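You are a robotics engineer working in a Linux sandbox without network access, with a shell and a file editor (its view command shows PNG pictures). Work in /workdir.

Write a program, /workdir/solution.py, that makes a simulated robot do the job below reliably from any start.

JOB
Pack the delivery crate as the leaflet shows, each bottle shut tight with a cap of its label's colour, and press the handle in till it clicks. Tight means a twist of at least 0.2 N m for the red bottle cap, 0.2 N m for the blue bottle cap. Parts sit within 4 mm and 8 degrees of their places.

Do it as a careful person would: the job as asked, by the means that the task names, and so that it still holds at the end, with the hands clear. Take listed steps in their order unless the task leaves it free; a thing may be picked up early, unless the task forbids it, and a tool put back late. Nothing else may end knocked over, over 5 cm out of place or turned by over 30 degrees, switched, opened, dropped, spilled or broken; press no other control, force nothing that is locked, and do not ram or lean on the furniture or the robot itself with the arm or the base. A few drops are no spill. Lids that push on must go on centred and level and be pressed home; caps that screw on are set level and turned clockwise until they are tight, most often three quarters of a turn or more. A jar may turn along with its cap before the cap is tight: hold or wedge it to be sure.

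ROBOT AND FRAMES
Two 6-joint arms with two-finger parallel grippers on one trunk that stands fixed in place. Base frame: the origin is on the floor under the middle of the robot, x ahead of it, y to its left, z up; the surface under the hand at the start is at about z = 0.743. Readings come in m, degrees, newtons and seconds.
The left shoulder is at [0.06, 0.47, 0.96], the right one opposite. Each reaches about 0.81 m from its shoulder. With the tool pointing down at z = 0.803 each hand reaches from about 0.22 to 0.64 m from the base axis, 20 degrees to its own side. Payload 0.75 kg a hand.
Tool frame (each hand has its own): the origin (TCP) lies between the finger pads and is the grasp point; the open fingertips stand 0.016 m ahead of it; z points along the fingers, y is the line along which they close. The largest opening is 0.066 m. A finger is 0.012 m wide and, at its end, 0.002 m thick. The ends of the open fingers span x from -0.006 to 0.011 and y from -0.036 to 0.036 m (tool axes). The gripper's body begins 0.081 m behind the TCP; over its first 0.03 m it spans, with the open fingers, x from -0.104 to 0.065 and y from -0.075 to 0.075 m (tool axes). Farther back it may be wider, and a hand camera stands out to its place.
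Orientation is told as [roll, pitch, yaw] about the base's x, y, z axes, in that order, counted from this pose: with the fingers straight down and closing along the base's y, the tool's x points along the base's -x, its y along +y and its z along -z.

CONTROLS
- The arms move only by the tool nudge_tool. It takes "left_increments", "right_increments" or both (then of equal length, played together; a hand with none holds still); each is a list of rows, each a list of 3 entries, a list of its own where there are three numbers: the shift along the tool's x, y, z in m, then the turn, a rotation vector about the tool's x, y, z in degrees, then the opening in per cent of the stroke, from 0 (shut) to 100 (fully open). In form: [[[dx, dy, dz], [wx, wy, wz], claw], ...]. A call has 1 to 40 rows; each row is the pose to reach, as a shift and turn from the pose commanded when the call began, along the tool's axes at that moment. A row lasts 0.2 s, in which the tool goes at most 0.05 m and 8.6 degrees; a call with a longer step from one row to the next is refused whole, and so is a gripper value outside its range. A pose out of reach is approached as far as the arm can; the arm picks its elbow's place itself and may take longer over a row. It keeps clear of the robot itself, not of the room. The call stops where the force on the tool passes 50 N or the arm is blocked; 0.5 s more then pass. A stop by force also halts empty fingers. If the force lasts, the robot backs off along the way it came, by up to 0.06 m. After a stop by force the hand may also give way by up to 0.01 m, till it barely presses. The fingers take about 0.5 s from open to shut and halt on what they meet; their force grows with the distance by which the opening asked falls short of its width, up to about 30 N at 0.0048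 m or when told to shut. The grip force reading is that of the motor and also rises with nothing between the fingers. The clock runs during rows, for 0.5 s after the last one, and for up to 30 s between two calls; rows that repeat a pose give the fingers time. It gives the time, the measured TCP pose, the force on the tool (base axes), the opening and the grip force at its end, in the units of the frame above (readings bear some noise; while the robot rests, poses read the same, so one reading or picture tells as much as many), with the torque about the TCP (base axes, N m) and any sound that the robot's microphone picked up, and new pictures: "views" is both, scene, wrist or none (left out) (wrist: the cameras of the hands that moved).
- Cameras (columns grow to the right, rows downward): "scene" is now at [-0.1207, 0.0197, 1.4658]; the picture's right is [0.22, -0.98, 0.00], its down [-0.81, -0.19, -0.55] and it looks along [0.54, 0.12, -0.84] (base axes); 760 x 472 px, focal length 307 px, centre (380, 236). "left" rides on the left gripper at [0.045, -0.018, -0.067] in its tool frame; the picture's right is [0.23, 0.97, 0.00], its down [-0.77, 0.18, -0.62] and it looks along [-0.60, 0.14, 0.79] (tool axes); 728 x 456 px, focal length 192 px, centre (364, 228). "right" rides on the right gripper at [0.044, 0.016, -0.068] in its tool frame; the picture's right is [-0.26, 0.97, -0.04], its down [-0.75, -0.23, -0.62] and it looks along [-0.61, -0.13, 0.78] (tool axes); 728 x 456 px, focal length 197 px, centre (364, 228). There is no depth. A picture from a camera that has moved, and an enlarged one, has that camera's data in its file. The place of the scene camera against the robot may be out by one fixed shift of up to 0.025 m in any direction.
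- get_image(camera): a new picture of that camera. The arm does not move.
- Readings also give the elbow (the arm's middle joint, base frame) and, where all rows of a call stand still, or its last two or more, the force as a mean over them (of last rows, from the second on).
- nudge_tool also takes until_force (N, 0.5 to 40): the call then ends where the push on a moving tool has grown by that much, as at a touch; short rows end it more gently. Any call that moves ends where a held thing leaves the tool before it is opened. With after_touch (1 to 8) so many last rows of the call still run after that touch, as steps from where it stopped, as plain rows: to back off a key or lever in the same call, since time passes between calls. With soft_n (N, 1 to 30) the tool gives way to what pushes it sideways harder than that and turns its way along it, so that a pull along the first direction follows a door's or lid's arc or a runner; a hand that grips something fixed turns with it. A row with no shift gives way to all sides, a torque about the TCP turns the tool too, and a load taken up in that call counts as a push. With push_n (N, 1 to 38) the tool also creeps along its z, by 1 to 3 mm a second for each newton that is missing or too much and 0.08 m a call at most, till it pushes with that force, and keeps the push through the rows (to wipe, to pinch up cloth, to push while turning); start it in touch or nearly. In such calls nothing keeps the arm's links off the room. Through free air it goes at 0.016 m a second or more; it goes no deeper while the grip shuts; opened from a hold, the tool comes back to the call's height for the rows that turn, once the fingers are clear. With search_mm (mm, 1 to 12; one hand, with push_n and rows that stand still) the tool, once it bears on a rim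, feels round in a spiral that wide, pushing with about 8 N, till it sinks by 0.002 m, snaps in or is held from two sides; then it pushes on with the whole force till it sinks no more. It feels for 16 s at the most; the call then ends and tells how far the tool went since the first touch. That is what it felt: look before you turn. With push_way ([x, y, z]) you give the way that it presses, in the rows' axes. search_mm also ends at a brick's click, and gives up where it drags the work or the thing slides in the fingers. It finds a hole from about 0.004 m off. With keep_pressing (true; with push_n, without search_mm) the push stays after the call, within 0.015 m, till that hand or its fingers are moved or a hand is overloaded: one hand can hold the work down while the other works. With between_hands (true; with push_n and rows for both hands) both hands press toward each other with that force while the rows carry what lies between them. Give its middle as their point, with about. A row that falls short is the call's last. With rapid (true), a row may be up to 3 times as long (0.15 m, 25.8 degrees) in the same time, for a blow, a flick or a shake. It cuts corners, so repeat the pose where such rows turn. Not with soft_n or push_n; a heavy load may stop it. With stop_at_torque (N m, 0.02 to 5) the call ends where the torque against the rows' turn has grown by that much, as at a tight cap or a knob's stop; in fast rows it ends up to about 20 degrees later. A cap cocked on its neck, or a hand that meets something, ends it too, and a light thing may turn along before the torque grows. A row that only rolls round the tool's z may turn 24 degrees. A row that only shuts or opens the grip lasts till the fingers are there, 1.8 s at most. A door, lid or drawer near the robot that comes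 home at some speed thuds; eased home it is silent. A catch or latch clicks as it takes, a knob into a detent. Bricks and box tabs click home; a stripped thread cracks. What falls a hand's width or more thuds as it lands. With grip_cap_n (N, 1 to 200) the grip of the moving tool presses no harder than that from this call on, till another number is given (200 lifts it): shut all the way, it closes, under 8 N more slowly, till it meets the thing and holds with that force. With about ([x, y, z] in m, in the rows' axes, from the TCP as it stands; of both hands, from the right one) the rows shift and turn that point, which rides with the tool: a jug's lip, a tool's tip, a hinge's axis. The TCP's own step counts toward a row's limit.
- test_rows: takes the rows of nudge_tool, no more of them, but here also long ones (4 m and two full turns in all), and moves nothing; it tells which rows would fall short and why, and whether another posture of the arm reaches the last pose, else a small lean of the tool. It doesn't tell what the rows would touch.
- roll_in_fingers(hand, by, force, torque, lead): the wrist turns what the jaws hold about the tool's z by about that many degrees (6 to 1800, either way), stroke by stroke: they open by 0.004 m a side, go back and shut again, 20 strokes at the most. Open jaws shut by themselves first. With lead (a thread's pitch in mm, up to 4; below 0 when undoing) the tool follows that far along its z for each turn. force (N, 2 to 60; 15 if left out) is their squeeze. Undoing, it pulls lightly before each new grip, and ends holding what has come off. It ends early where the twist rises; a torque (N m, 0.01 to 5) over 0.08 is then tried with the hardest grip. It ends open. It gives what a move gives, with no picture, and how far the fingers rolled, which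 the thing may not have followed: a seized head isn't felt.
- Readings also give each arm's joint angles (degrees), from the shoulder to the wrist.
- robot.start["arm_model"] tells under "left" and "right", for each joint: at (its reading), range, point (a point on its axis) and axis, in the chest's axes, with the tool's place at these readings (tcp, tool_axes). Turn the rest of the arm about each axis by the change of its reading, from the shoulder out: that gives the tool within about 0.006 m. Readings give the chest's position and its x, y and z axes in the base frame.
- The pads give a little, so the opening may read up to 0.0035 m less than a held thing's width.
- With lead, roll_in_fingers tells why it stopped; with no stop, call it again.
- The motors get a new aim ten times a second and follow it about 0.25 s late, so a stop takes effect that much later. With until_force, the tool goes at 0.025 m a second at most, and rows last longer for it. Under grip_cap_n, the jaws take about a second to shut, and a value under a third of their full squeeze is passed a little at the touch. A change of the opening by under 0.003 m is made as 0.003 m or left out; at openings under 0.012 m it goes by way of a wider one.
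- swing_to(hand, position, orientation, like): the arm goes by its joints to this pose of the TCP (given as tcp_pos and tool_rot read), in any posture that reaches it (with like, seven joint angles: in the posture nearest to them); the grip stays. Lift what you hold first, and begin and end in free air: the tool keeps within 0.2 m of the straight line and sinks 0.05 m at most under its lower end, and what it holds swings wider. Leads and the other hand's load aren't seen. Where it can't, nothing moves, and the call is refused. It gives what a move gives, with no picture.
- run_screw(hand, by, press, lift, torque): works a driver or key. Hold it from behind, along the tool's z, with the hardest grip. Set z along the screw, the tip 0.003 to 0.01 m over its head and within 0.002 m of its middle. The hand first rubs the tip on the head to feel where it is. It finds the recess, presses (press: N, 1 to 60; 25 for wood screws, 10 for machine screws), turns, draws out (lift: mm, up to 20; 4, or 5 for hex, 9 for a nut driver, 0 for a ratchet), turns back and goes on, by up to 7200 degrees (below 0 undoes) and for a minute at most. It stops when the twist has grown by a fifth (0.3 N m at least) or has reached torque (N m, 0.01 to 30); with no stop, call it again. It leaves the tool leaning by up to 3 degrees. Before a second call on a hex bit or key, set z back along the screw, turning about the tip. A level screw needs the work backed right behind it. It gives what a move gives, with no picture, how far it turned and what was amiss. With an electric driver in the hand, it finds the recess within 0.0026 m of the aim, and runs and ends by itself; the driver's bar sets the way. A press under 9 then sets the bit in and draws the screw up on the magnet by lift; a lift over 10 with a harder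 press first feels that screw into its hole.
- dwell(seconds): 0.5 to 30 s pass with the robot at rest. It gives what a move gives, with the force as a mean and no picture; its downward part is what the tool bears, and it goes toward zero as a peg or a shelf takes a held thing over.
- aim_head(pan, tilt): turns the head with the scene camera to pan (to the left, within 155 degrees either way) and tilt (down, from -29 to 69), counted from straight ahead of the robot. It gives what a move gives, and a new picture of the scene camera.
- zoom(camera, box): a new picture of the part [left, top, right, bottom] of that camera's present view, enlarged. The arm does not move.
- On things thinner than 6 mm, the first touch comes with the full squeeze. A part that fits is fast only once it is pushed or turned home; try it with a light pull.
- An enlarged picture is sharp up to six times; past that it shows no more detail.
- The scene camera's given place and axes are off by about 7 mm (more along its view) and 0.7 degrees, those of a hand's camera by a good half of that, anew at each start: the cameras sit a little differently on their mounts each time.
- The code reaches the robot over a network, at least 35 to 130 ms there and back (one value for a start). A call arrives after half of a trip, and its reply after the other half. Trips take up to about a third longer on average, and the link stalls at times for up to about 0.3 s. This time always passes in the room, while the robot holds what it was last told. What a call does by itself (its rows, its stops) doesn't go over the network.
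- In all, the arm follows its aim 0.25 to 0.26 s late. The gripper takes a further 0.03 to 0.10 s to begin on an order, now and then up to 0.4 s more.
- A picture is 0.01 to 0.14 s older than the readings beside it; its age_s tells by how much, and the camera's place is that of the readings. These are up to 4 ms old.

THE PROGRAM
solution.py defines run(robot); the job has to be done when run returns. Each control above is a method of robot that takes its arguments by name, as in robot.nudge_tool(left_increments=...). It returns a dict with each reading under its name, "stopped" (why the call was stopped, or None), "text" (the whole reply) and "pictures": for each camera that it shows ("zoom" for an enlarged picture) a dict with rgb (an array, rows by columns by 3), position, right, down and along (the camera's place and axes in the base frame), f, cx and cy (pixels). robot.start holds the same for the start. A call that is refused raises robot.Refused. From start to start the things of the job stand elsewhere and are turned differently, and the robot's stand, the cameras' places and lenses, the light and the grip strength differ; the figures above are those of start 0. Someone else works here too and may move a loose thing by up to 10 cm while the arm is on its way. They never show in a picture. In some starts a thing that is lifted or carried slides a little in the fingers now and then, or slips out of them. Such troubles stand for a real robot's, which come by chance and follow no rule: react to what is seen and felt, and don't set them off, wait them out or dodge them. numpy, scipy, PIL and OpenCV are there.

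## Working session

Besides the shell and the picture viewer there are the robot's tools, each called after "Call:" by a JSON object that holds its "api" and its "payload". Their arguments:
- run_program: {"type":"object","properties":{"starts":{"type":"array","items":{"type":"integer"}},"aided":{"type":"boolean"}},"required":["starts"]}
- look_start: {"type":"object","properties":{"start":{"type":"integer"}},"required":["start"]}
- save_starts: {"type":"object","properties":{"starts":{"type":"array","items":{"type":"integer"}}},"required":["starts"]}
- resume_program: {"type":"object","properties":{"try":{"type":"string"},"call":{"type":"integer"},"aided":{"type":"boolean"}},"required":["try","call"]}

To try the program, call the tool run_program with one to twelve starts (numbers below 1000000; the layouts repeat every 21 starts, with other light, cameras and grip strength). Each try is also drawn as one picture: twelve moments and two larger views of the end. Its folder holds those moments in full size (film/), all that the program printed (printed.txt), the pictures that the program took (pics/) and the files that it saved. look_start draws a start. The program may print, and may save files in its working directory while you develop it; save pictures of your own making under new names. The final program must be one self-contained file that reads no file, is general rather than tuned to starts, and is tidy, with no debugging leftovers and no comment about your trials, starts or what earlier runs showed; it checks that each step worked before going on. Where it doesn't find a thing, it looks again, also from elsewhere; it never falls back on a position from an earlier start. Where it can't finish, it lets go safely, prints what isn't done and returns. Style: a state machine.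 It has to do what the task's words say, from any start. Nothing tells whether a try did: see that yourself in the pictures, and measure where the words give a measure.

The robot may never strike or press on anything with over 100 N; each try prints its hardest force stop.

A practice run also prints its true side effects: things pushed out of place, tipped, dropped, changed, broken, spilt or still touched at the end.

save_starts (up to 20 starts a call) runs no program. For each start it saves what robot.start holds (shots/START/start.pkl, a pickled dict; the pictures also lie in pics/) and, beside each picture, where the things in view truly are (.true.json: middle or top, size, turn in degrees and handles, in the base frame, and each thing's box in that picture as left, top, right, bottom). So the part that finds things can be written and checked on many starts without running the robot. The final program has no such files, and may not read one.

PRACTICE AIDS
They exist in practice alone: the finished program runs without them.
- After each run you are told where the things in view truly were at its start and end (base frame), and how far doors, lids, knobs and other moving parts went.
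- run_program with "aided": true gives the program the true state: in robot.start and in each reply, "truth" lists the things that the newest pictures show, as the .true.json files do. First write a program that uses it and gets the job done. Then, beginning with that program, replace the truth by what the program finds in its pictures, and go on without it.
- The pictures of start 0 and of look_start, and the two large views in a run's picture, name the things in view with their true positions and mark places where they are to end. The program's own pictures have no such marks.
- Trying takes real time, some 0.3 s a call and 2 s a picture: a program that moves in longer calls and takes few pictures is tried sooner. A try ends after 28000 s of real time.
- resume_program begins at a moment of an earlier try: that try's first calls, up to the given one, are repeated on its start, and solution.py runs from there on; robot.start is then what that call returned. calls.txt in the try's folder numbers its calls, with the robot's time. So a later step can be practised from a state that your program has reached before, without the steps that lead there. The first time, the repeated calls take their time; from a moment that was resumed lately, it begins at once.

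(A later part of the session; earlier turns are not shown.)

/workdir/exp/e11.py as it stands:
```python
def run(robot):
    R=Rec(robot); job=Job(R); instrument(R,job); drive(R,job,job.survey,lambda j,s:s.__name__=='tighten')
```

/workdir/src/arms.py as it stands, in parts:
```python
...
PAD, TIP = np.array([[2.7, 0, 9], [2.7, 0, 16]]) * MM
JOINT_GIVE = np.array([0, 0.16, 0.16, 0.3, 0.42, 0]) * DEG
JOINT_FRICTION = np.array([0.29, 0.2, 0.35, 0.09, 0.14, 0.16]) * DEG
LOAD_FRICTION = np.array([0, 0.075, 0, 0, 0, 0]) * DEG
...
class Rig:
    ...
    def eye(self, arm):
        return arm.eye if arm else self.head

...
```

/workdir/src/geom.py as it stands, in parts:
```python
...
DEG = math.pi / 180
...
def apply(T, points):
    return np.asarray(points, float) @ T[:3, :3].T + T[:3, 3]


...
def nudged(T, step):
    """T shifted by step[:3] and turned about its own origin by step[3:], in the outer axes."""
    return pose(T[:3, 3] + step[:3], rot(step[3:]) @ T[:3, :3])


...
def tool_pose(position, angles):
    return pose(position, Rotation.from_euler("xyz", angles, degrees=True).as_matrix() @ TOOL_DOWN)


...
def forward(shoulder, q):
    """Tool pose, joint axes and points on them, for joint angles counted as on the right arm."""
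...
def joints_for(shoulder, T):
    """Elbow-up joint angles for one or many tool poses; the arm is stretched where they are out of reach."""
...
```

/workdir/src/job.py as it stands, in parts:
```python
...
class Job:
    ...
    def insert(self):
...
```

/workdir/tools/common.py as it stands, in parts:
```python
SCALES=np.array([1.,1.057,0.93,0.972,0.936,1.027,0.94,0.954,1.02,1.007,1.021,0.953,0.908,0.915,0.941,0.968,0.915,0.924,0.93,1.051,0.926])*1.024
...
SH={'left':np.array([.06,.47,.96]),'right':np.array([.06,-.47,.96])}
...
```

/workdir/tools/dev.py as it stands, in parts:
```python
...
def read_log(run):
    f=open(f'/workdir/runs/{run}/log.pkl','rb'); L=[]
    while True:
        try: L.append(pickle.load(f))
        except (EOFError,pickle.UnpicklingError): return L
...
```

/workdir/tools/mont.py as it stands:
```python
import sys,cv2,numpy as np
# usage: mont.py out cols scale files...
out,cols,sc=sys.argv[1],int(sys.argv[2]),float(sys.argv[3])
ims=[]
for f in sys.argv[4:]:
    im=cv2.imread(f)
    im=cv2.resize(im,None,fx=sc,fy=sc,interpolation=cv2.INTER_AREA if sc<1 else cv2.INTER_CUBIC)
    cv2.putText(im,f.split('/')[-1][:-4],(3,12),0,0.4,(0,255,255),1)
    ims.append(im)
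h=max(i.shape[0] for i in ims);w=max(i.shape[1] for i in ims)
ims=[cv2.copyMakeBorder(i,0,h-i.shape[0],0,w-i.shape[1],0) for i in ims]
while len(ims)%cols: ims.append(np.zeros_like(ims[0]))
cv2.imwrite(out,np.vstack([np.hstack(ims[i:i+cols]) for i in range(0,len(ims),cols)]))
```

Call:
{"api": "run_program", "payload": {"starts": [3,15], "aided": true}}

```text
start 3: the program ran to its end; ended at 445 s after 406 calls; force stops 0; side effects: crate blue1 cap is still touched; picture: runs/016_start3/film.png
truly, at the start (base frame, m): long divider middle [0.355, 0.293, 0.77], turned 79.0 degrees; short divider middle [0.316, 0.301, 0.77], turned 79.0 degrees; ice pack middle [0.47, 0.313, 0.787], turned -149.0 degrees; short divider middle [0.278, 0.309, 0.77], turned -101.0 degrees; ice pack middle [0.527, 0.448, 0.787], turned 4.0 degrees; black coffee bottle middle [0.463, -0.052, 0.808], turned -69.0 degrees; black coffee bottle middle [0.615, -0.177, 0.808], turned 80.0 degrees; milk coffee bottle middle [0.309, 0.004, 0.808], turned -90.0 degrees; milk coffee bottle middle [0.595, 0.062, 0.808], turned 12.0 degrees; red bottle cap middle [0.246, -0.008, 0.748], turned -90.0 degrees; red bottle cap middle [0.252, 0.063, 0.748], turned -83.0 degrees; blue bottle cap middle [0.266, 0.194, 0.748], turned -89.0 degrees; blue bottle cap middle [0.406, 0.389, 0.748], turned -165.0 degrees; carrying handle middle [0.312, -0.161, 0.75], turned -92.0 degrees; slotted stand middle [0.316, 0.301, 0.75], turned -101.0 degrees; delivery crate middle [0.46, 0.152, 0.772], turned -43.0 degrees
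truly, at the end (base frame, m): short divider middle [0.472, 0.141, 0.774], turned 48.0 degrees; ice pack middle [0.481, 0.176, 0.797], turned -42.0 degrees; ice pack middle [0.439, 0.129, 0.797], turned 138.0 degrees; black coffee bottle middle [0.444, 0.207, 0.818], turned 48.0 degrees; black coffee bottle middle [0.405, 0.162, 0.818], turned 139.0 degrees; milk coffee bottle middle [0.517, 0.143, 0.818], turned -43.0 degrees; milk coffee bottle middle [0.475, 0.097, 0.818], turned 47.0 degrees; red bottle cap middle [0.246, -0.008, 0.748], turned -90.0 degrees; red bottle cap middle [0.252, 0.063, 0.748], turned -83.0 degrees; blue bottle cap middle [0.266, 0.194, 0.748], turned -89.0 degrees; blue bottle cap middle [0.512, 0.141, 0.895], turned 48.0 degrees; carrying handle middle [0.312, -0.161, 0.75], turned -92.0 degrees; delivery crate middle [0.46, 0.152, 0.772], turned -42.0 degrees; leaflet middle [0.752, 0.102, 0.874], turned -90.0 degrees; slotted stand middle [0.315, 0.302, 0.75], turned -101.0 degrees; gold filter lid middle [0.3, -0.446, 0.754], turned -89.0 degrees
406 SETBACK blocked
end 406 580s

start 15: the program ran to its end; ended at 186 s after 129 calls; force stops 0; side effects: crate short1 is still touched; picture: runs/016_start15/film.png
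truly, at the start (base frame, m): long divider middle [0.41, 0.238, 0.761], turned 88.0 degrees; short divider middle [0.371, 0.239, 0.761], turned 88.0 degrees; ice pack middle [0.539, -0.348, 0.778], turned -9.0 degrees; short divider middle [0.35, 0.234, 0.761], turned 87.0 degrees; ice pack middle [0.627, 0.14, 0.778], turned -99.0 degrees; black coffee bottle middle [0.667, -0.078, 0.799], turned 154.0 degrees; black coffee bottle middle [0.541, 0.283, 0.799], turned -87.0 degrees; milk coffee bottle middle [0.544, -0.231, 0.799], turned 58.0 degrees; milk coffee bottle middle [0.386, -0.125, 0.799], turned -148.0 degrees; red bottle cap middle [0.565, 0.165, 0.739], turned -8.0 degrees; red bottle cap middle [0.336, 0.112, 0.739], turned 114.0 degrees; blue bottle cap middle [0.379, 0.034, 0.739], turned -123.0 degrees; blue bottle cap middle [0.327, -0.026, 0.739], turned 20.0 degrees; carrying handle middle [0.363, -0.281, 0.74], turned -96.0 degrees; delivery crate middle [0.516, 0.005, 0.763], turned -127.0 degrees; slotted stand middle [0.371, 0.239, 0.74], turned -92.0 degrees
truly, at the end (base frame, m): 
129 SETBACK blocked
end 129 218s
```

```bash
cd /workdir; cat runs/016_start15/trace.txt; echo; grep -n "APPROACH" runs/016_start3/trace.txt; tail -32 runs/016_start3/trace.txt
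```

```text
0 SURVEY
15 move err [0.9 0 1.5 -0.1 -0.2 -0.4] F [1 0 1] w 66.0 
21 move err [-2.1 0.2 -2.4 0.2 0.2 0.1] F [-6 4 -2] w 66.0 
27 move err [0.4 1.1 -1.5 0.3 0 -0.5] F [-2 5 -1] w 66.0 
30 move err [0.9 -1.5 1.5 -0.3 0.1 0.3] F [1 -2 1] w 66.0 
33 move err [-1.6 0.6 -1.5 0.3 0.3 0.4] F [0 -1 -2] w 66.0 
40 move err [-1.2 1.5 -1.3 0 0.1 0.1] F [-5 -4 -2] w 66.0 
52 move err [-0.9 -1.2 -1.5 -0.2 0.1 -0.3] F [0 1 -2] w 66.0 
52 PLAN
52 APPROACH left LD cost 3.8 open 30 tilt 10 24 relay
53 move err [-2.4 0 -1.8 0.3 0.3 -0.2] F [-3 3 1] w 30 
57 fit 0.94 trim [-0.1 -1.1 -1.2] 
57 GRASP
59 jaws 0 -> 4.7 
64 fit 0.89 LD[1.2 0.2 0.7 0.1 -0.6 0.5] trim [-0.1 -1.2 -1.0] 
64 BRING
66 move off [0.5 -1.6 -0.5 0 0.1 -0.3] F [0 0 -3] w 4.7 
66 APPROACH right LD cost 0 open 30 tilt 20 30 (0, 0, 10)
67 move err [-1.0 -0.1 -1.7 -0.1 0.2 0.3] F [-2 -3 -2] w 30 
71 fit 0.96 trim [-0.1 -0.1 0.1] 
71 GRASP
73 jaws 0 -> 4.7 
75 jaws 24.7 -> 24.8 
76 move err [0.6 1.1 -5.4 0.8 0.4 0.1] F [0 0 -4] w 24.8 
81 fit 0.97 LD[0.3 0 1.3 0.2 0.6 0] trim [0 0.1 -0.6] 
81 BRING
82 move off [-0.3 3.5 63.2 -0.1 -0.3 -0.1] F [-3 -3 0] w 4.7 
82 INSERT
86 fit 0.86 LD[1.3 0 -1.8 0 -2.4 0] trim [0.6 0 -0.7] off [0.6 4.1 61.7 0 -2.4 -0.3]
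87 move off [-0.9 0.7 57.5 0.1 0 -0.2] F [4 3 0] w 4.7 
88 move off [0.2 0 43.8 0 -0.2 -0.1] F [1 1 2] w 4.7 
92 fit 0.89 trim [0.5 -0.3 -0.9] off [-0.1 0.1 43.5 -0.2 -0.3 0]
93 move off [0.9 0.4 0 0 -0.1 0] F [0 0 1] w 4.7 
94 move off [-0.4 0.3 -0.1 0 0.1 0] F [-3 -4 8] w 4.7 
98 fit 0.96 LD[0.1 0 0.7 0 0.4 0] trim [0.6 0 -0.9] off [-0.2 0 0.2 0.2 0.3 0]
98 RELEASE
100 jaws 16.7 -> 16.8 
105 fit 0.95 trim [0.5 0 -0.7] off [-0.3 0.5 -0.2 0 0 -0.1]
105 PLAN
105 APPROACH left SD cost 4.0 open 14 tilt 20 20 (-17, 0, 10)
107 move err [-1.2 1.6 -0.5 0.5 0.1 -0.1] F [-1 3 -1] w 13.8 
111 fit 0.92 trim [0.5 -0.4 -1.3] 
111 GRASP
113 jaws 0 -> 4.7 
118 fit 0.88 SD[0.8 -0.2 0.6 -0.6 -0.5 0.3] trim [0.8 0.2 -1.2] 
118 BRING
119 move off [0.3 1.3 66.4 0 -0.2 0.3] F [1 -1 2] w 4.7 
119 INSERT
123 fit 0.62 SD[1.3 0 -4.0 0 -2.0 0] trim [-0.3 2.1 -0.9] off [2.5 2.1 62.4 -1.2 -1.9 0.1]
124 move off [-2.0 -1.0 57.1 -0.1 0.3 -0.1] F [-5 5 0] w 4.7 
125 move off [1.2 -0.8 52.4 0 -0.4 -0.2] F [-3 1 10] w 4.7 
129 fit 0.59 SD[0.6 0 -2.8 0 -0.9 0] C[-0.3 1.4 0] trim [0.3 4.1 -1.5] off [-0.1 0.7 50.1 -0.6 -1.4 -0.6]
129 SETBACK blocked

11:52 APPROACH left LD cost 0.6 open 30 tilt 0 0 (0, 0, 10)
31:88 APPROACH left SD cost 1.2 open 30 tilt 0 0 (17, 0, 10)
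51:124 APPROACH left SD cost 0.9 open 42 tilt 10 10 (-17, 0, 10)
72:161 APPROACH left IP cost 0.4 open 49 tilt 0 0 (0, 30.8, 10)
93:197 APPROACH left IP cost 0.4 open 49 tilt 0 0 (0, -30.8, 10)
115:234 APPROACH left BB cost 0.6 open 66 tilt 10 10 (48, 30.8, 10)
137:270 APPROACH left BB cost 1.3 open 66 tilt 30 30 (48, -30.8, 10)
158:306 APPROACH left RB cost 1.2 open 66 tilt 30 30 (-48, 30.8, 10)
180:343 APPROACH right RB cost 2.5 open 54 tilt 50 50 (-48, -30.8, 10)
203:380 APPROACH left BC cost 1.5 open 66 tilt 10 10 (0, 0, 127)
350 move err [-0.3 -2.4 -0.6 0.1 0.2 -0.2] F [-4 -2 0] w 54.0 
351 jaws 0 -> 27.1 
352 move err [-1.0 0.2 -4.7 0 0.5 0] F [1 1 -6] w 26.5 
356 fit 0.82 RB[-1.7 -1.5 0.1 -0.9 0.9 0] trim [0.6 -0.2 -1.7] 
356 BRING
357 move off [4.6 4.2 56.7 0.8 0 0.4] F [3 5 0] w 26.4 
357 INSERT
361 fit 0.57 RB[4.7 6.4 0 4.0 -3.1 -0.3] trim [-0.2 -0.3 -1.7] off [10.3 10.5 57.2 4.9 -3.6 0.1]
362 move off [0.7 3.0 57.7 0.3 0 0] F [4 10 -3] w 26.4 
363 move off [3.5 3.7 43.2 0.6 -0.1 0.4] F [-4 -5 -2] w 26.5 
367 fit 0.52 RB[-0.8 1.1 0.3 0.7 0.4 -0.1] trim [-0.2 -0.3 -1.7] off [2.5 4.9 41.4 1.4 0.2 0.1]
368 move off [2.0 -0.5 2.3 0.1 -0.4 -0.2] F [-1 0 3] w 26.2 
369 move off [2.1 -3.3 2.2 -0.7 -0.4 0] F [0 2 8] w 26.1 
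373 fit 0.61 RB[1.0 7.7 -1.9 3.0 -0.5 -0.4] trim [0.2 -1.9 -2.0] off [0.8 5.5 0 2.5 -0.5 -0.3]
373 RELEASE
375 jaws 38.0 -> 38.0 
380 fit 0.56 RB[-1.0 0.5 5.0 0 0 -4.1] C[-0.1 -0.7 -0.1] trim [0.2 -2.2 -0.2] off [-0.2 6.0 5.0 0 0 -4.4]
380 PLAN
380 APPROACH left BC cost 1.5 open 66 tilt 10 10 (0, 0, 127)
383 move err [-2.9 -2.1 1.1 0 0 0.1] F [-3 1 -1] w 66.0 
387 fit 0.93 trim [0.3 -0.9 1.0] 
387 GRASP
389 jaws 0 -> 34.1 
394 fit 0.99 BC[-0.8 0.3 -1.8 0.8 0.5 0.2] trim [0.5 -0.5 0.4] 
394 BRING
396 move off [0.4 0 21.2 0.1 0 0.3] F [-1 0 0] w 34.1 
396 INSERT
400 fit 0.92 BC[0.3 -0.4 -0.2 -1.0 -0.7 0.1] BB[4.2 6.1 -0.3] trim [-1.3 0.5 0.4] off [-4.0 3.0 20.8 -1.1 -0.8 0.6]
401 move off [-1.4 -0.5 16.9 0.1 -0.1 0] F [7 -4 0] w 34.1 
402 move off [-2.2 1.9 9.0 0.7 0.5 -0.2] F [1 -2 11] w 34.1 
406 fit 0.84 BC[0.1 0 0 0.3 -1.9 0.1] BB[0.3 1.0 -0.5] trim [-1.2 0.4 0.3] off [-3.0 2.2 9.4 1.3 -1.4 0.3]
406 SETBACK blocked
```

```bash
cd /workdir && python3 tools/mont.py tmp/d8.png 1 0.85 runs/016_start15/a123.jpg runs/016_start3/a361.jpg runs/016_start3/a400.jpg; sed -n 115,179p runs/016_start3/trace.txt | grep -v "GRASP\|BRING\|INSERT\|PLAN"
```

```text
234 APPROACH left BB cost 0.6 open 66 tilt 10 10 (48, 30.8, 10)
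239 fit 0.50 BB[-0.9 -0.5 0.1 0 0 0] trim [0.1 -0.3 -0.5] 
240 move err [0.1 -1.2 2.2 -0.1 0.1 0] F [1 0 2] w 65.5 
241 jaws 0 -> 25.9 
242 move err [-0.8 1.7 -3.1 0.6 0.1 -0.2] F [0 0 -6] w 25.9 
246 fit 0.50 BB[-2.1 -0.2 0 0 0.6 -0.3] trim [0 0.3 -0.4] 
247 move off [2.1 -5.3 67.3 0.1 -0.3 0.2] F [7 -5 -4] w 25.9 
251 fit 0.67 BB[1.0 0.1 -0.7 0 -0.7 0.7] trim [0.6 -0.1 0.3] off [3.4 -5.4 66.2 -0.1 -0.9 0.7]
252 move off [1.7 0.9 57.9 0.1 -0.2 0] F [7 -5 -2] w 25.9 
253 move off [0.4 1.7 43.9 0.2 -0.1 -0.1] F [1 -1 -1] w 25.9 
257 fit 0.63 trim [0.5 -0.2 0.2] off [0.2 1.6 44.2 0.3 0.1 -0.1]
258 move off [-0.3 0.2 -0.3 0.2 -0.2 0] F [-1 -1 0] w 25.9 
259 move off [-1.4 -0.2 -0.4 0 0.4 0.1] F [4 -2 4] w 25.9 
263 fit 0.59 BB[0.4 -0.6 0 -0.4 -0.1 0] trim [0.5 -0.3 -0.3] off [-0.9 -0.9 0 -0.5 0.3 0.1]
263 RELEASE
265 jaws 37.9 -> 38.0 
266 move err [-2.9 -0.6 -1.4 0.1 0.2 -0.1] F [0 0 -2] w 38.0 
270 fit 0.67 trim [0.8 0.3 0] off [-0.4 -0.7 -0.2 0 0 0.3]
270 APPROACH left BB cost 1.3 open 66 tilt 30 30 (48, -30.8, 10)
271 move err [-3.1 -1.1 1.8 0.1 0.3 0] F [-4 4 -1] w 65.9 
275 fit 0.68 BB[-0.2 -0.1 0.3 0 0 -0.6] trim [1.0 -1.0 -0.4] 
277 jaws 0 -> 26.1 
278 move err [-1.6 2.0 -6.6 0.7 0.6 0.1] F [0 0 -6] w 26.1 
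282 fit 0.68 BB[0.3 -1.9 -0.3 -0.9 0.1 -0.9] trim [0.2 -1.7 -0.3] 
283 move off [-2.1 3.0 63.6 0.3 0.2 -0.2] F [0 0 -2] w 26.1 
287 fit 0.65 BB[-1.3 0.6 -1.2 0.9 1.5 1.8] trim [0.7 -0.2 -0.7] off [-3.2 5.1 62.7 1.0 1.8 1.7]
288 move off [-3.5 1.9 57.2 0.3 0.3 0.2] F [4 -5 -4] w 26.1 
289 move off [-1.0 1.5 43.3 0.3 0.2 0.1] F [1 -1 -2] w 26.1 
293 fit 0.57 BB[1.7 -0.5 0.4 -0.5 -1.4 0] trim [0.5 -0.2 -0.9] off [0.7 1.2 43.9 -0.2 -1.1 0.1]
294 move off [0.2 -0.8 0.1 0 -0.1 0.1] F [0 -1 1] w 26.1 
295 move off [0.8 -2.0 -0.2 -0.5 -0.1 -0.3] F [2 -3 6] w 26.1 
299 fit 0.61 BB[-1.0 0.1 -0.7 0 0.6 -0.5] trim [0.6 -0.3 -1.1] off [-0.5 -1.6 -0.8 -0.5 0.6 -0.8]
299 RELEASE
301 jaws 38.1 -> 38.1 
306 fit 0.69 BB[0.7 0.6 0.2 0 0 0.3] trim [0.4 -0.2 -0.8] off [0.2 -1.0 -0.6 0 0 -0.5]
306 APPROACH left RB cost 1.2 open 66 tilt 30 30 (-48, 30.8, 10)
307 move err [0.1 2.0 -2.0 0.3 0.3 0.2] F [-5 5 0] w 66.0 
311 fit 0.76 trim [0.2 -0.6 -0.1] 
312 move err [-1.7 -0.2 -1.5 0.2 -0.1 -0.3] F [-6 5 0] w 66.0 
313 jaws 0 -> 26.5 
314 move err [-1.8 2.8 -6.1 0.7 0.3 0] F [1 0 -6] w 26.4 
318 fit 0.78 RB[0 0 -1.1 0.6 0.1 0.1] trim [-0.3 -0.7 -0.6] 
320 move off [4.8 1.4 64.2 0.5 -0.3 0.1] F [0 -1 -2] w 26.2 
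324 fit 0.69 RB[-0.3 -0.3 0.7 -0.5 0.1 0] trim [0.2 0.1 0.1] off [5.5 1.1 64.1 0.2 -0.3 -0.2]
325 move off [4.1 1.1 56.4 0.1 -0.4 0.1] F [-3 3 -4] w 26.2 
326 move off [0.3 1.2 44.5 0.2 0.1 0] F [3 -3 -1] w 26.2 
330 fit 0.71 RB[0.5 1.1 -0.4 0.6 -0.5 -0.1] trim [-0.1 0.1 0] off [1.0 2.6 43.5 0.9 -0.4 -0.1]
331 move off [0 1.3 0.1 0 0.1 0.2] F [0 0 0] w 26.2 
332 move off [-0.8 -0.7 -0.4 -0.3 0.2 -0.2] F [-2 -1 11] w 26.2 
336 fit 0.62 RB[-0.5 0.7 0.5 -0.2 0.4 0] trim [0.4 0.2 -0.3] off [-1.0 0.6 0.3 -0.4 0.5 -0.2]
336 RELEASE
338 jaws 38.2 -> 38.2 
343 fit 0.58 RB[1.8 0.4 -0.2 0 0 0.6] trim [0.4 0.1 -0.1] off [0.8 1.0 0.1 0 0 0.4]
```

View /workdir/tmp/d8.png

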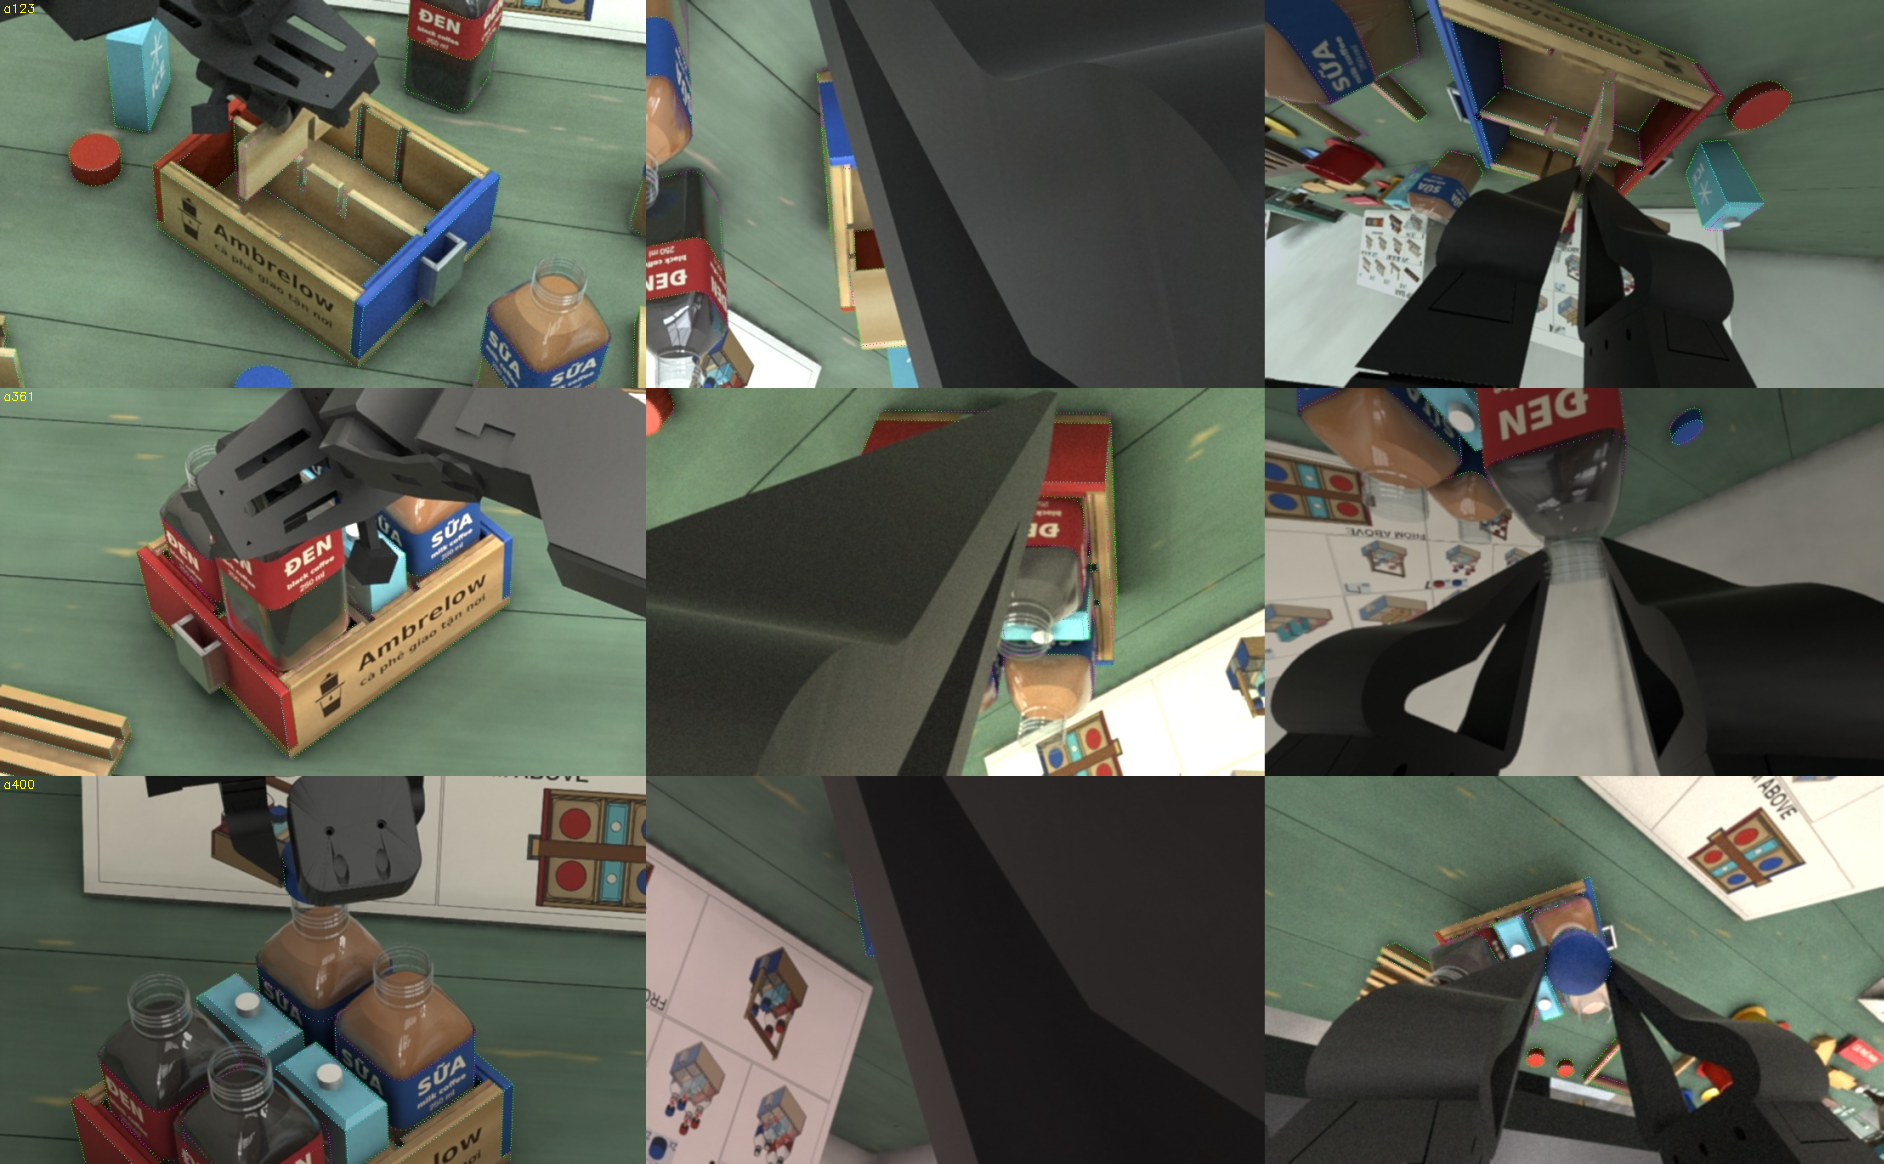

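```bash
cd /workdir && export OMP_NUM_THREADS=1 OPENBLAS_NUM_THREADS=1 && cat > tools/fric.py <<'E'
# regress (cmd - q) on gravity torque, bottle load and direction, from run logs
from dev import *
from scipy.optimize import least_squares
def rows(run):
    L=read_log(run); cmd={}; out=[]; prev=L[0][2]
    for i,(n,k,r) in enumerate(L):
        if n=='swing_to': cmd[k['hand']]=tool_pose(k['position'],k['orientation'])
        if n=='nudge_tool' and 'refused' not in r:
            side='left' if 'left_increments' in k else 'right'; inc=k[side+'_increments']; sh=SH[side]
            if side in cmd:
                Ts=[cmd[side]]+[cmd[side]@nudged(np.eye(4),np.r_[a,np.array(b)*DEG]) for a,b,c in inc]; cmd[side]=Ts[-1]
                Q=joints_for(sh,np.array(Ts)); rr=L[i+1][2] if i+1<len(L) and L[i+1][0]=='dwell' else r
                q,q0=(joints_for(sh,tool_pose(x[side+'_tcp_pos'],x[side+'_tool_rot'])) for x in (rr,prev))
                if len(Q)>3:
                    d=np.sign(Q[-1]-Q[-3]); ok=(abs(Q[-1]-Q[-3])>.15*DEG)&(abs(q-q0)>.3*DEG)&((Q[-1]-Q[-2])*d>=-1e-5)
                    T,ax,pt=forward(sh,q)
                    tq=lambda ms:sum(9.81*m*(np.cross(Z,p-pt)*ax).sum(1)*(np.arange(6)<=l) for l,m,p in ms)
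                    g=tq(((1,.8,.3*pt[1]+.7*pt[2]),(2,.74,.38*pt[2]+.62*pt[3]),(5,.75,pt[3]+.095*T[:3,2]))); u=tq(((5,1,apply(T,PAD)),))
                    w=r[side+'_grip_width']; held=inc[-1][2]==0
                    kind=0 if not held else 1 if (T[2,3]>.86 and .0245<w/SCALES[int(run.split('start')[1])%21]-.0008<.029) else 2
                    out.append((Q[-1]-q,d,ok,g,u,kind,abs(Q[-1]-Q[-3])))
            if r['stopped'] or len(k)>1: cmd.pop(side,None)
        if 'time' in r: prev=r
    return out
D=[x for run in sys.argv[1:] for x in rows(run)]
E,d,ok,g,u,kind,v=(np.array(c) for c in zip(*D)); E=E/DEG
print(len(D),np.bincount(kind))
for j in range(6):
    m=ok[:,j]
    def f(p): t=g[m,j]+u[m,j]*(p[3]*(kind[m]==1)+.05*(kind[m]==2)); return np.r_[-p[0]*t+(p[1]+p[2]*abs(t))*d[m,j]-E[m,j],.01*p[0],.01*p[2],.05*(p[3]-.3)]
    s=least_squares(f,[.16,.2,0,.3],loss='cauchy',f_scale=.1); r=f(s.x)[:-3]
    print(j,m.sum(),'give %.3f fric %.3f + %.3f tau, mass %.2f'%tuple(s.x),'res',np.percentile(abs(r),[50,90]),'old',np.percentile(abs(f([JOINT_GIVE[j]/DEG,JOINT_FRICTION[j]/DEG,LOAD_FRICTION[j]/DEG,.26])),[50,90]),'by speed',[round(float(np.median((r*d[m,j])[(v[m,j]>a*DEG)&(v[m,j]<b*DEG)])),2) for a,b in ((0,.7),(.7,2),(2,99))])
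E
python3 tools/fric.py 016_start3 016_start15 009_start0 009_start4 012_start5 2>&1 | tail -8; python3 - <<'E'
import cv2,numpy as np
a=cv2.imread('/workdir/runs/016_start3/a239.jpg'); b=cv2.imread('/workdir/runs/016_start3/a275.jpg'); c=cv2.imread('/workdir/runs/016_start3/a311.jpg'); d=cv2.imread('/workdir/runs/016_start3/a287.jpg')
cv2.imwrite('/workdir/tmp/d9.png',cv2.resize(np.hstack([x[:,230:530] for x in (a,b,c,d)]),None,fx=1.6,fy=1.6,interpolation=cv2.INTER_CUBIC))
E
```

```text
Traceback (most recent call last):
  File "/workdir/tools/fric.py", line 25, in <module>
    D=[x for run in sys.argv[1:] for x in rows(run)]
                                          ~~~~^^^^^
  File "/workdir/tools/fric.py", line 6, in rows
    for i,(n,k,r) in enumerate(L):
          ^^^^^^^
ValueError: too many values to unpack (expected 3)
```

View /workdir/tmp/d9.png

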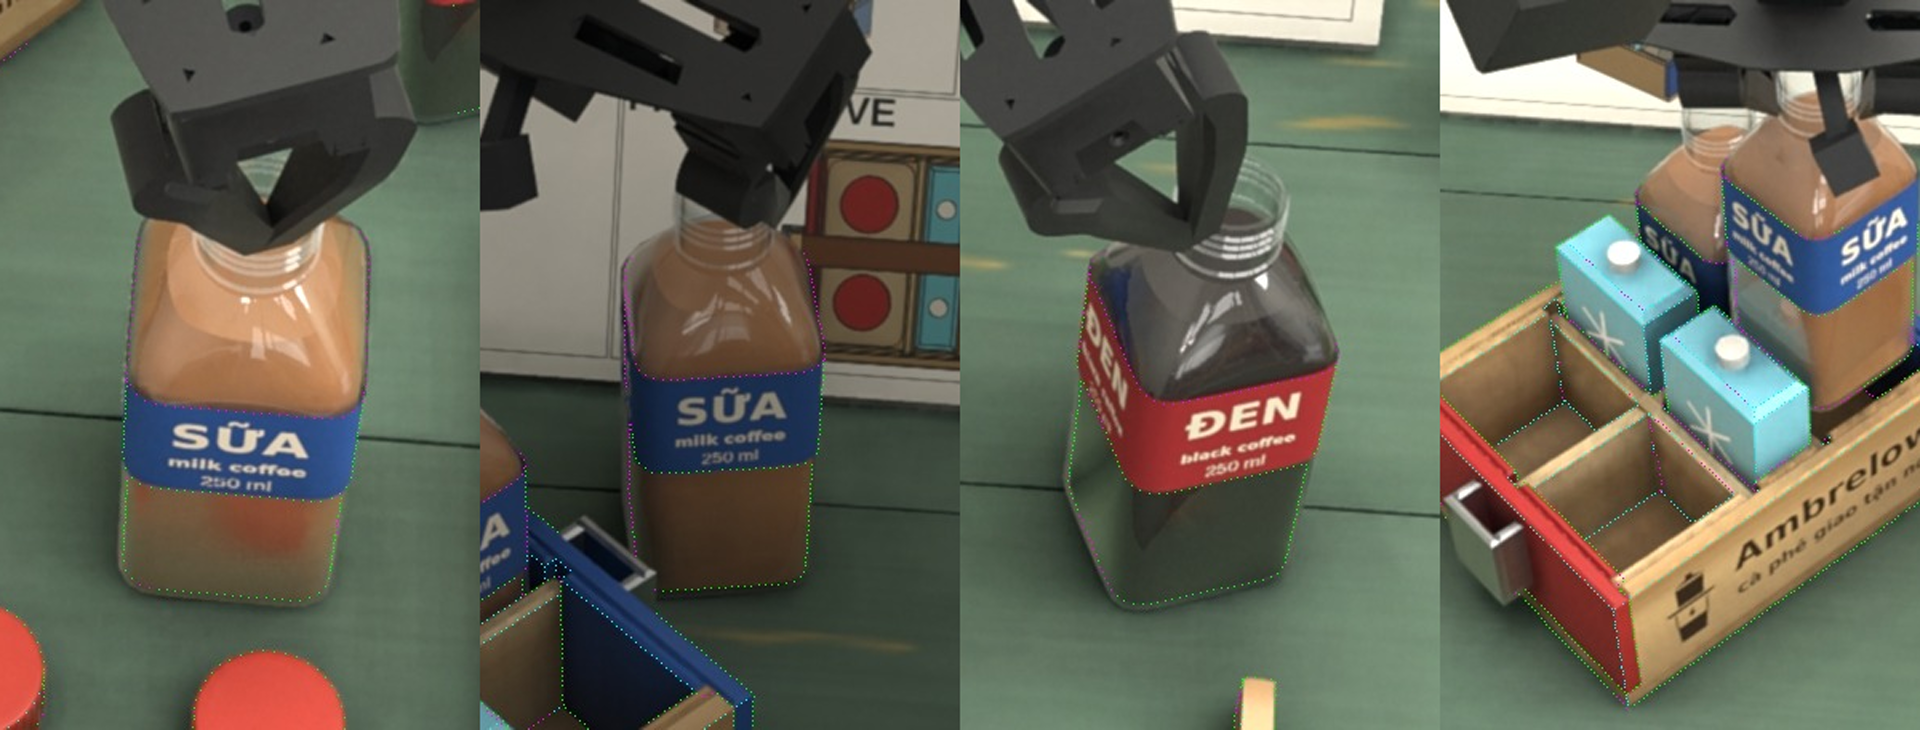

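```bash
cd /workdir && export OMP_NUM_THREADS=1 OPENBLAS_NUM_THREADS=1 && python3 tools/fric.py 016_start3 016_start15 2>&1 | tail -8; python3 - <<'E'
import sys; sys.path.insert(0,'/workdir/tools')
from dev import *
L=read_log('016_start15')
for i in (116,121,122,123,127,129):
    n,k,r=L[i]; print(i,n,k.get('camera'),[{a:b for a,b in t.items() if a in('centre','yaw','tilt','foot_top_z')} for t in r.get('truth',[]) if t['name'] in('short divider','delivery crate') and t['centre'][0]>.4])
print([t for t in L[121][2]['truth'] if 'crate' in t['name']])
E
```

```text
139 [74 22 43]
0 70 give 0.000 fric 0.194 + 0.000 tau, mass 0.30 res [0.09 0.28] old [0.13 0.27] by speed [-0.03, 0.0, 0.04]
1 128 give 0.150 fric 0.187 + 0.073 tau, mass 0.49 res [0.12 0.34] old [0.13 0.34] by speed [0.02, -0.0, -0.01]
2 128 give 0.174 fric 0.294 + 0.075 tau, mass 0.46 res [0.17 0.55] old [0.22 0.66] by speed [0.06, 0.0, -0.01]
3 73 give 0.608 fric 0.157 + -0.228 tau, mass 0.42 res [0.11 0.26] old [0.12 0.29] by speed [0.07, 0.01, -0.08]
4 134 give 0.960 fric 0.099 + 0.210 tau, mass -0.08 res [0.17 0.45] old [0.17 0.46] by speed [0.14, 0.02, -0.02]
5 93 give 0.131 fric 0.310 + -0.924 tau, mass 0.39 res [0.16 0.42] old [0.21 0.45] by speed [0.13, -0.07, 0.0]
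116 zoom scene []
121 zoom scene []
122 zoom right []
123 get_image left []
127 zoom scene []
129 get_image left []
[]
```

```bash
cd /workdir && export OMP_NUM_THREADS=1 OPENBLAS_NUM_THREADS=1 && python3 - <<'E'
import sys; sys.path.insert(0,'/workdir/tools')
from dev import *
for run in ('016_start15','016_start3'):
    L=read_log(run)
    print([(i,n[0]+k.get('camera','')[:1],len(r['truth'])) for i,(n,k,r) in enumerate(L) if r.get('truth')][::3][:45])
print(L[0][2]['truth'][0])
E
```

```text
[(0, 's', 16), (3, 's', 16), (6, 'd', 16), (9, 'gr', 16), (12, 'zs', 16), (15, 'n', 16), (18, 'n', 16), (21, 'n', 16), (24, 'n', 16), (27, 'n', 16), (30, 'n', 16), (33, 'n', 16), (36, 'gr', 16), (39, 'gr', 16), (42, 'gr', 16), (45, 'gr', 16), (48, 'gr', 16), (51, 'gr', 16), (54, 'd', 16), (57, 'gl', 16), (60, 'n', 16), (63, 'zr', 16), (66, 'n', 16), (69, 'zs', 16), (72, 'n', 16), (75, 'n', 16), (78, 'd', 16), (81, 'gr', 16), (84, 'zs', 16), (87, 'n', 16), (90, 'zs', 16), (93, 'n', 16), (96, 'zs', 16), (99, 'n', 16), (102, 'd', 16), (105, 'gr', 16), (108, 'd', 16), (111, 'gl', 16)]
[(0, 's', 16), (3, 's', 16), (6, 'd', 16), (9, 'gr', 16), (12, 'zs', 16), (15, 'n', 16), (18, 'n', 16), (21, 'n', 16), (24, 'n', 16), (27, 'n', 16), (30, 'n', 16), (33, 'n', 16), (36, 'gr', 16), (39, 'gr', 16), (42, 'gr', 16), (45, 'gr', 16), (48, 'gr', 16), (51, 'gr', 16), (54, 'd', 16), (57, 'gl', 16), (60, 'n', 16), (63, 'zr', 16), (66, 'd', 16), (69, 'gl', 16), (72, 'd', 16), (75, 'gl', 16), (78, 'd', 16), (81, 'gl', 16), (84, 'n', 16), (87, 'zr', 16), (90, 'd', 16), (93, 'gl', 16), (96, 'n', 16), (99, 'zr', 16), (102, 'd', 16), (105, 'gl', 16), (108, 'd', 16), (111, 'gl', 16), (114, 'd', 16), (117, 'gl', 16), (120, 'n', 16), (123, 'zr', 16), (126, 'd', 16), (129, 'gl', 16), (132, 'n', 16)]
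{'name': 'long divider', 'centre': [0.355, 0.293, 0.77], 'size': [0.157, 0.006, 0.05], 'yaw': 79.0, 'tilt': 0, 'foot_top_z': [0.746, 0.795]}
```

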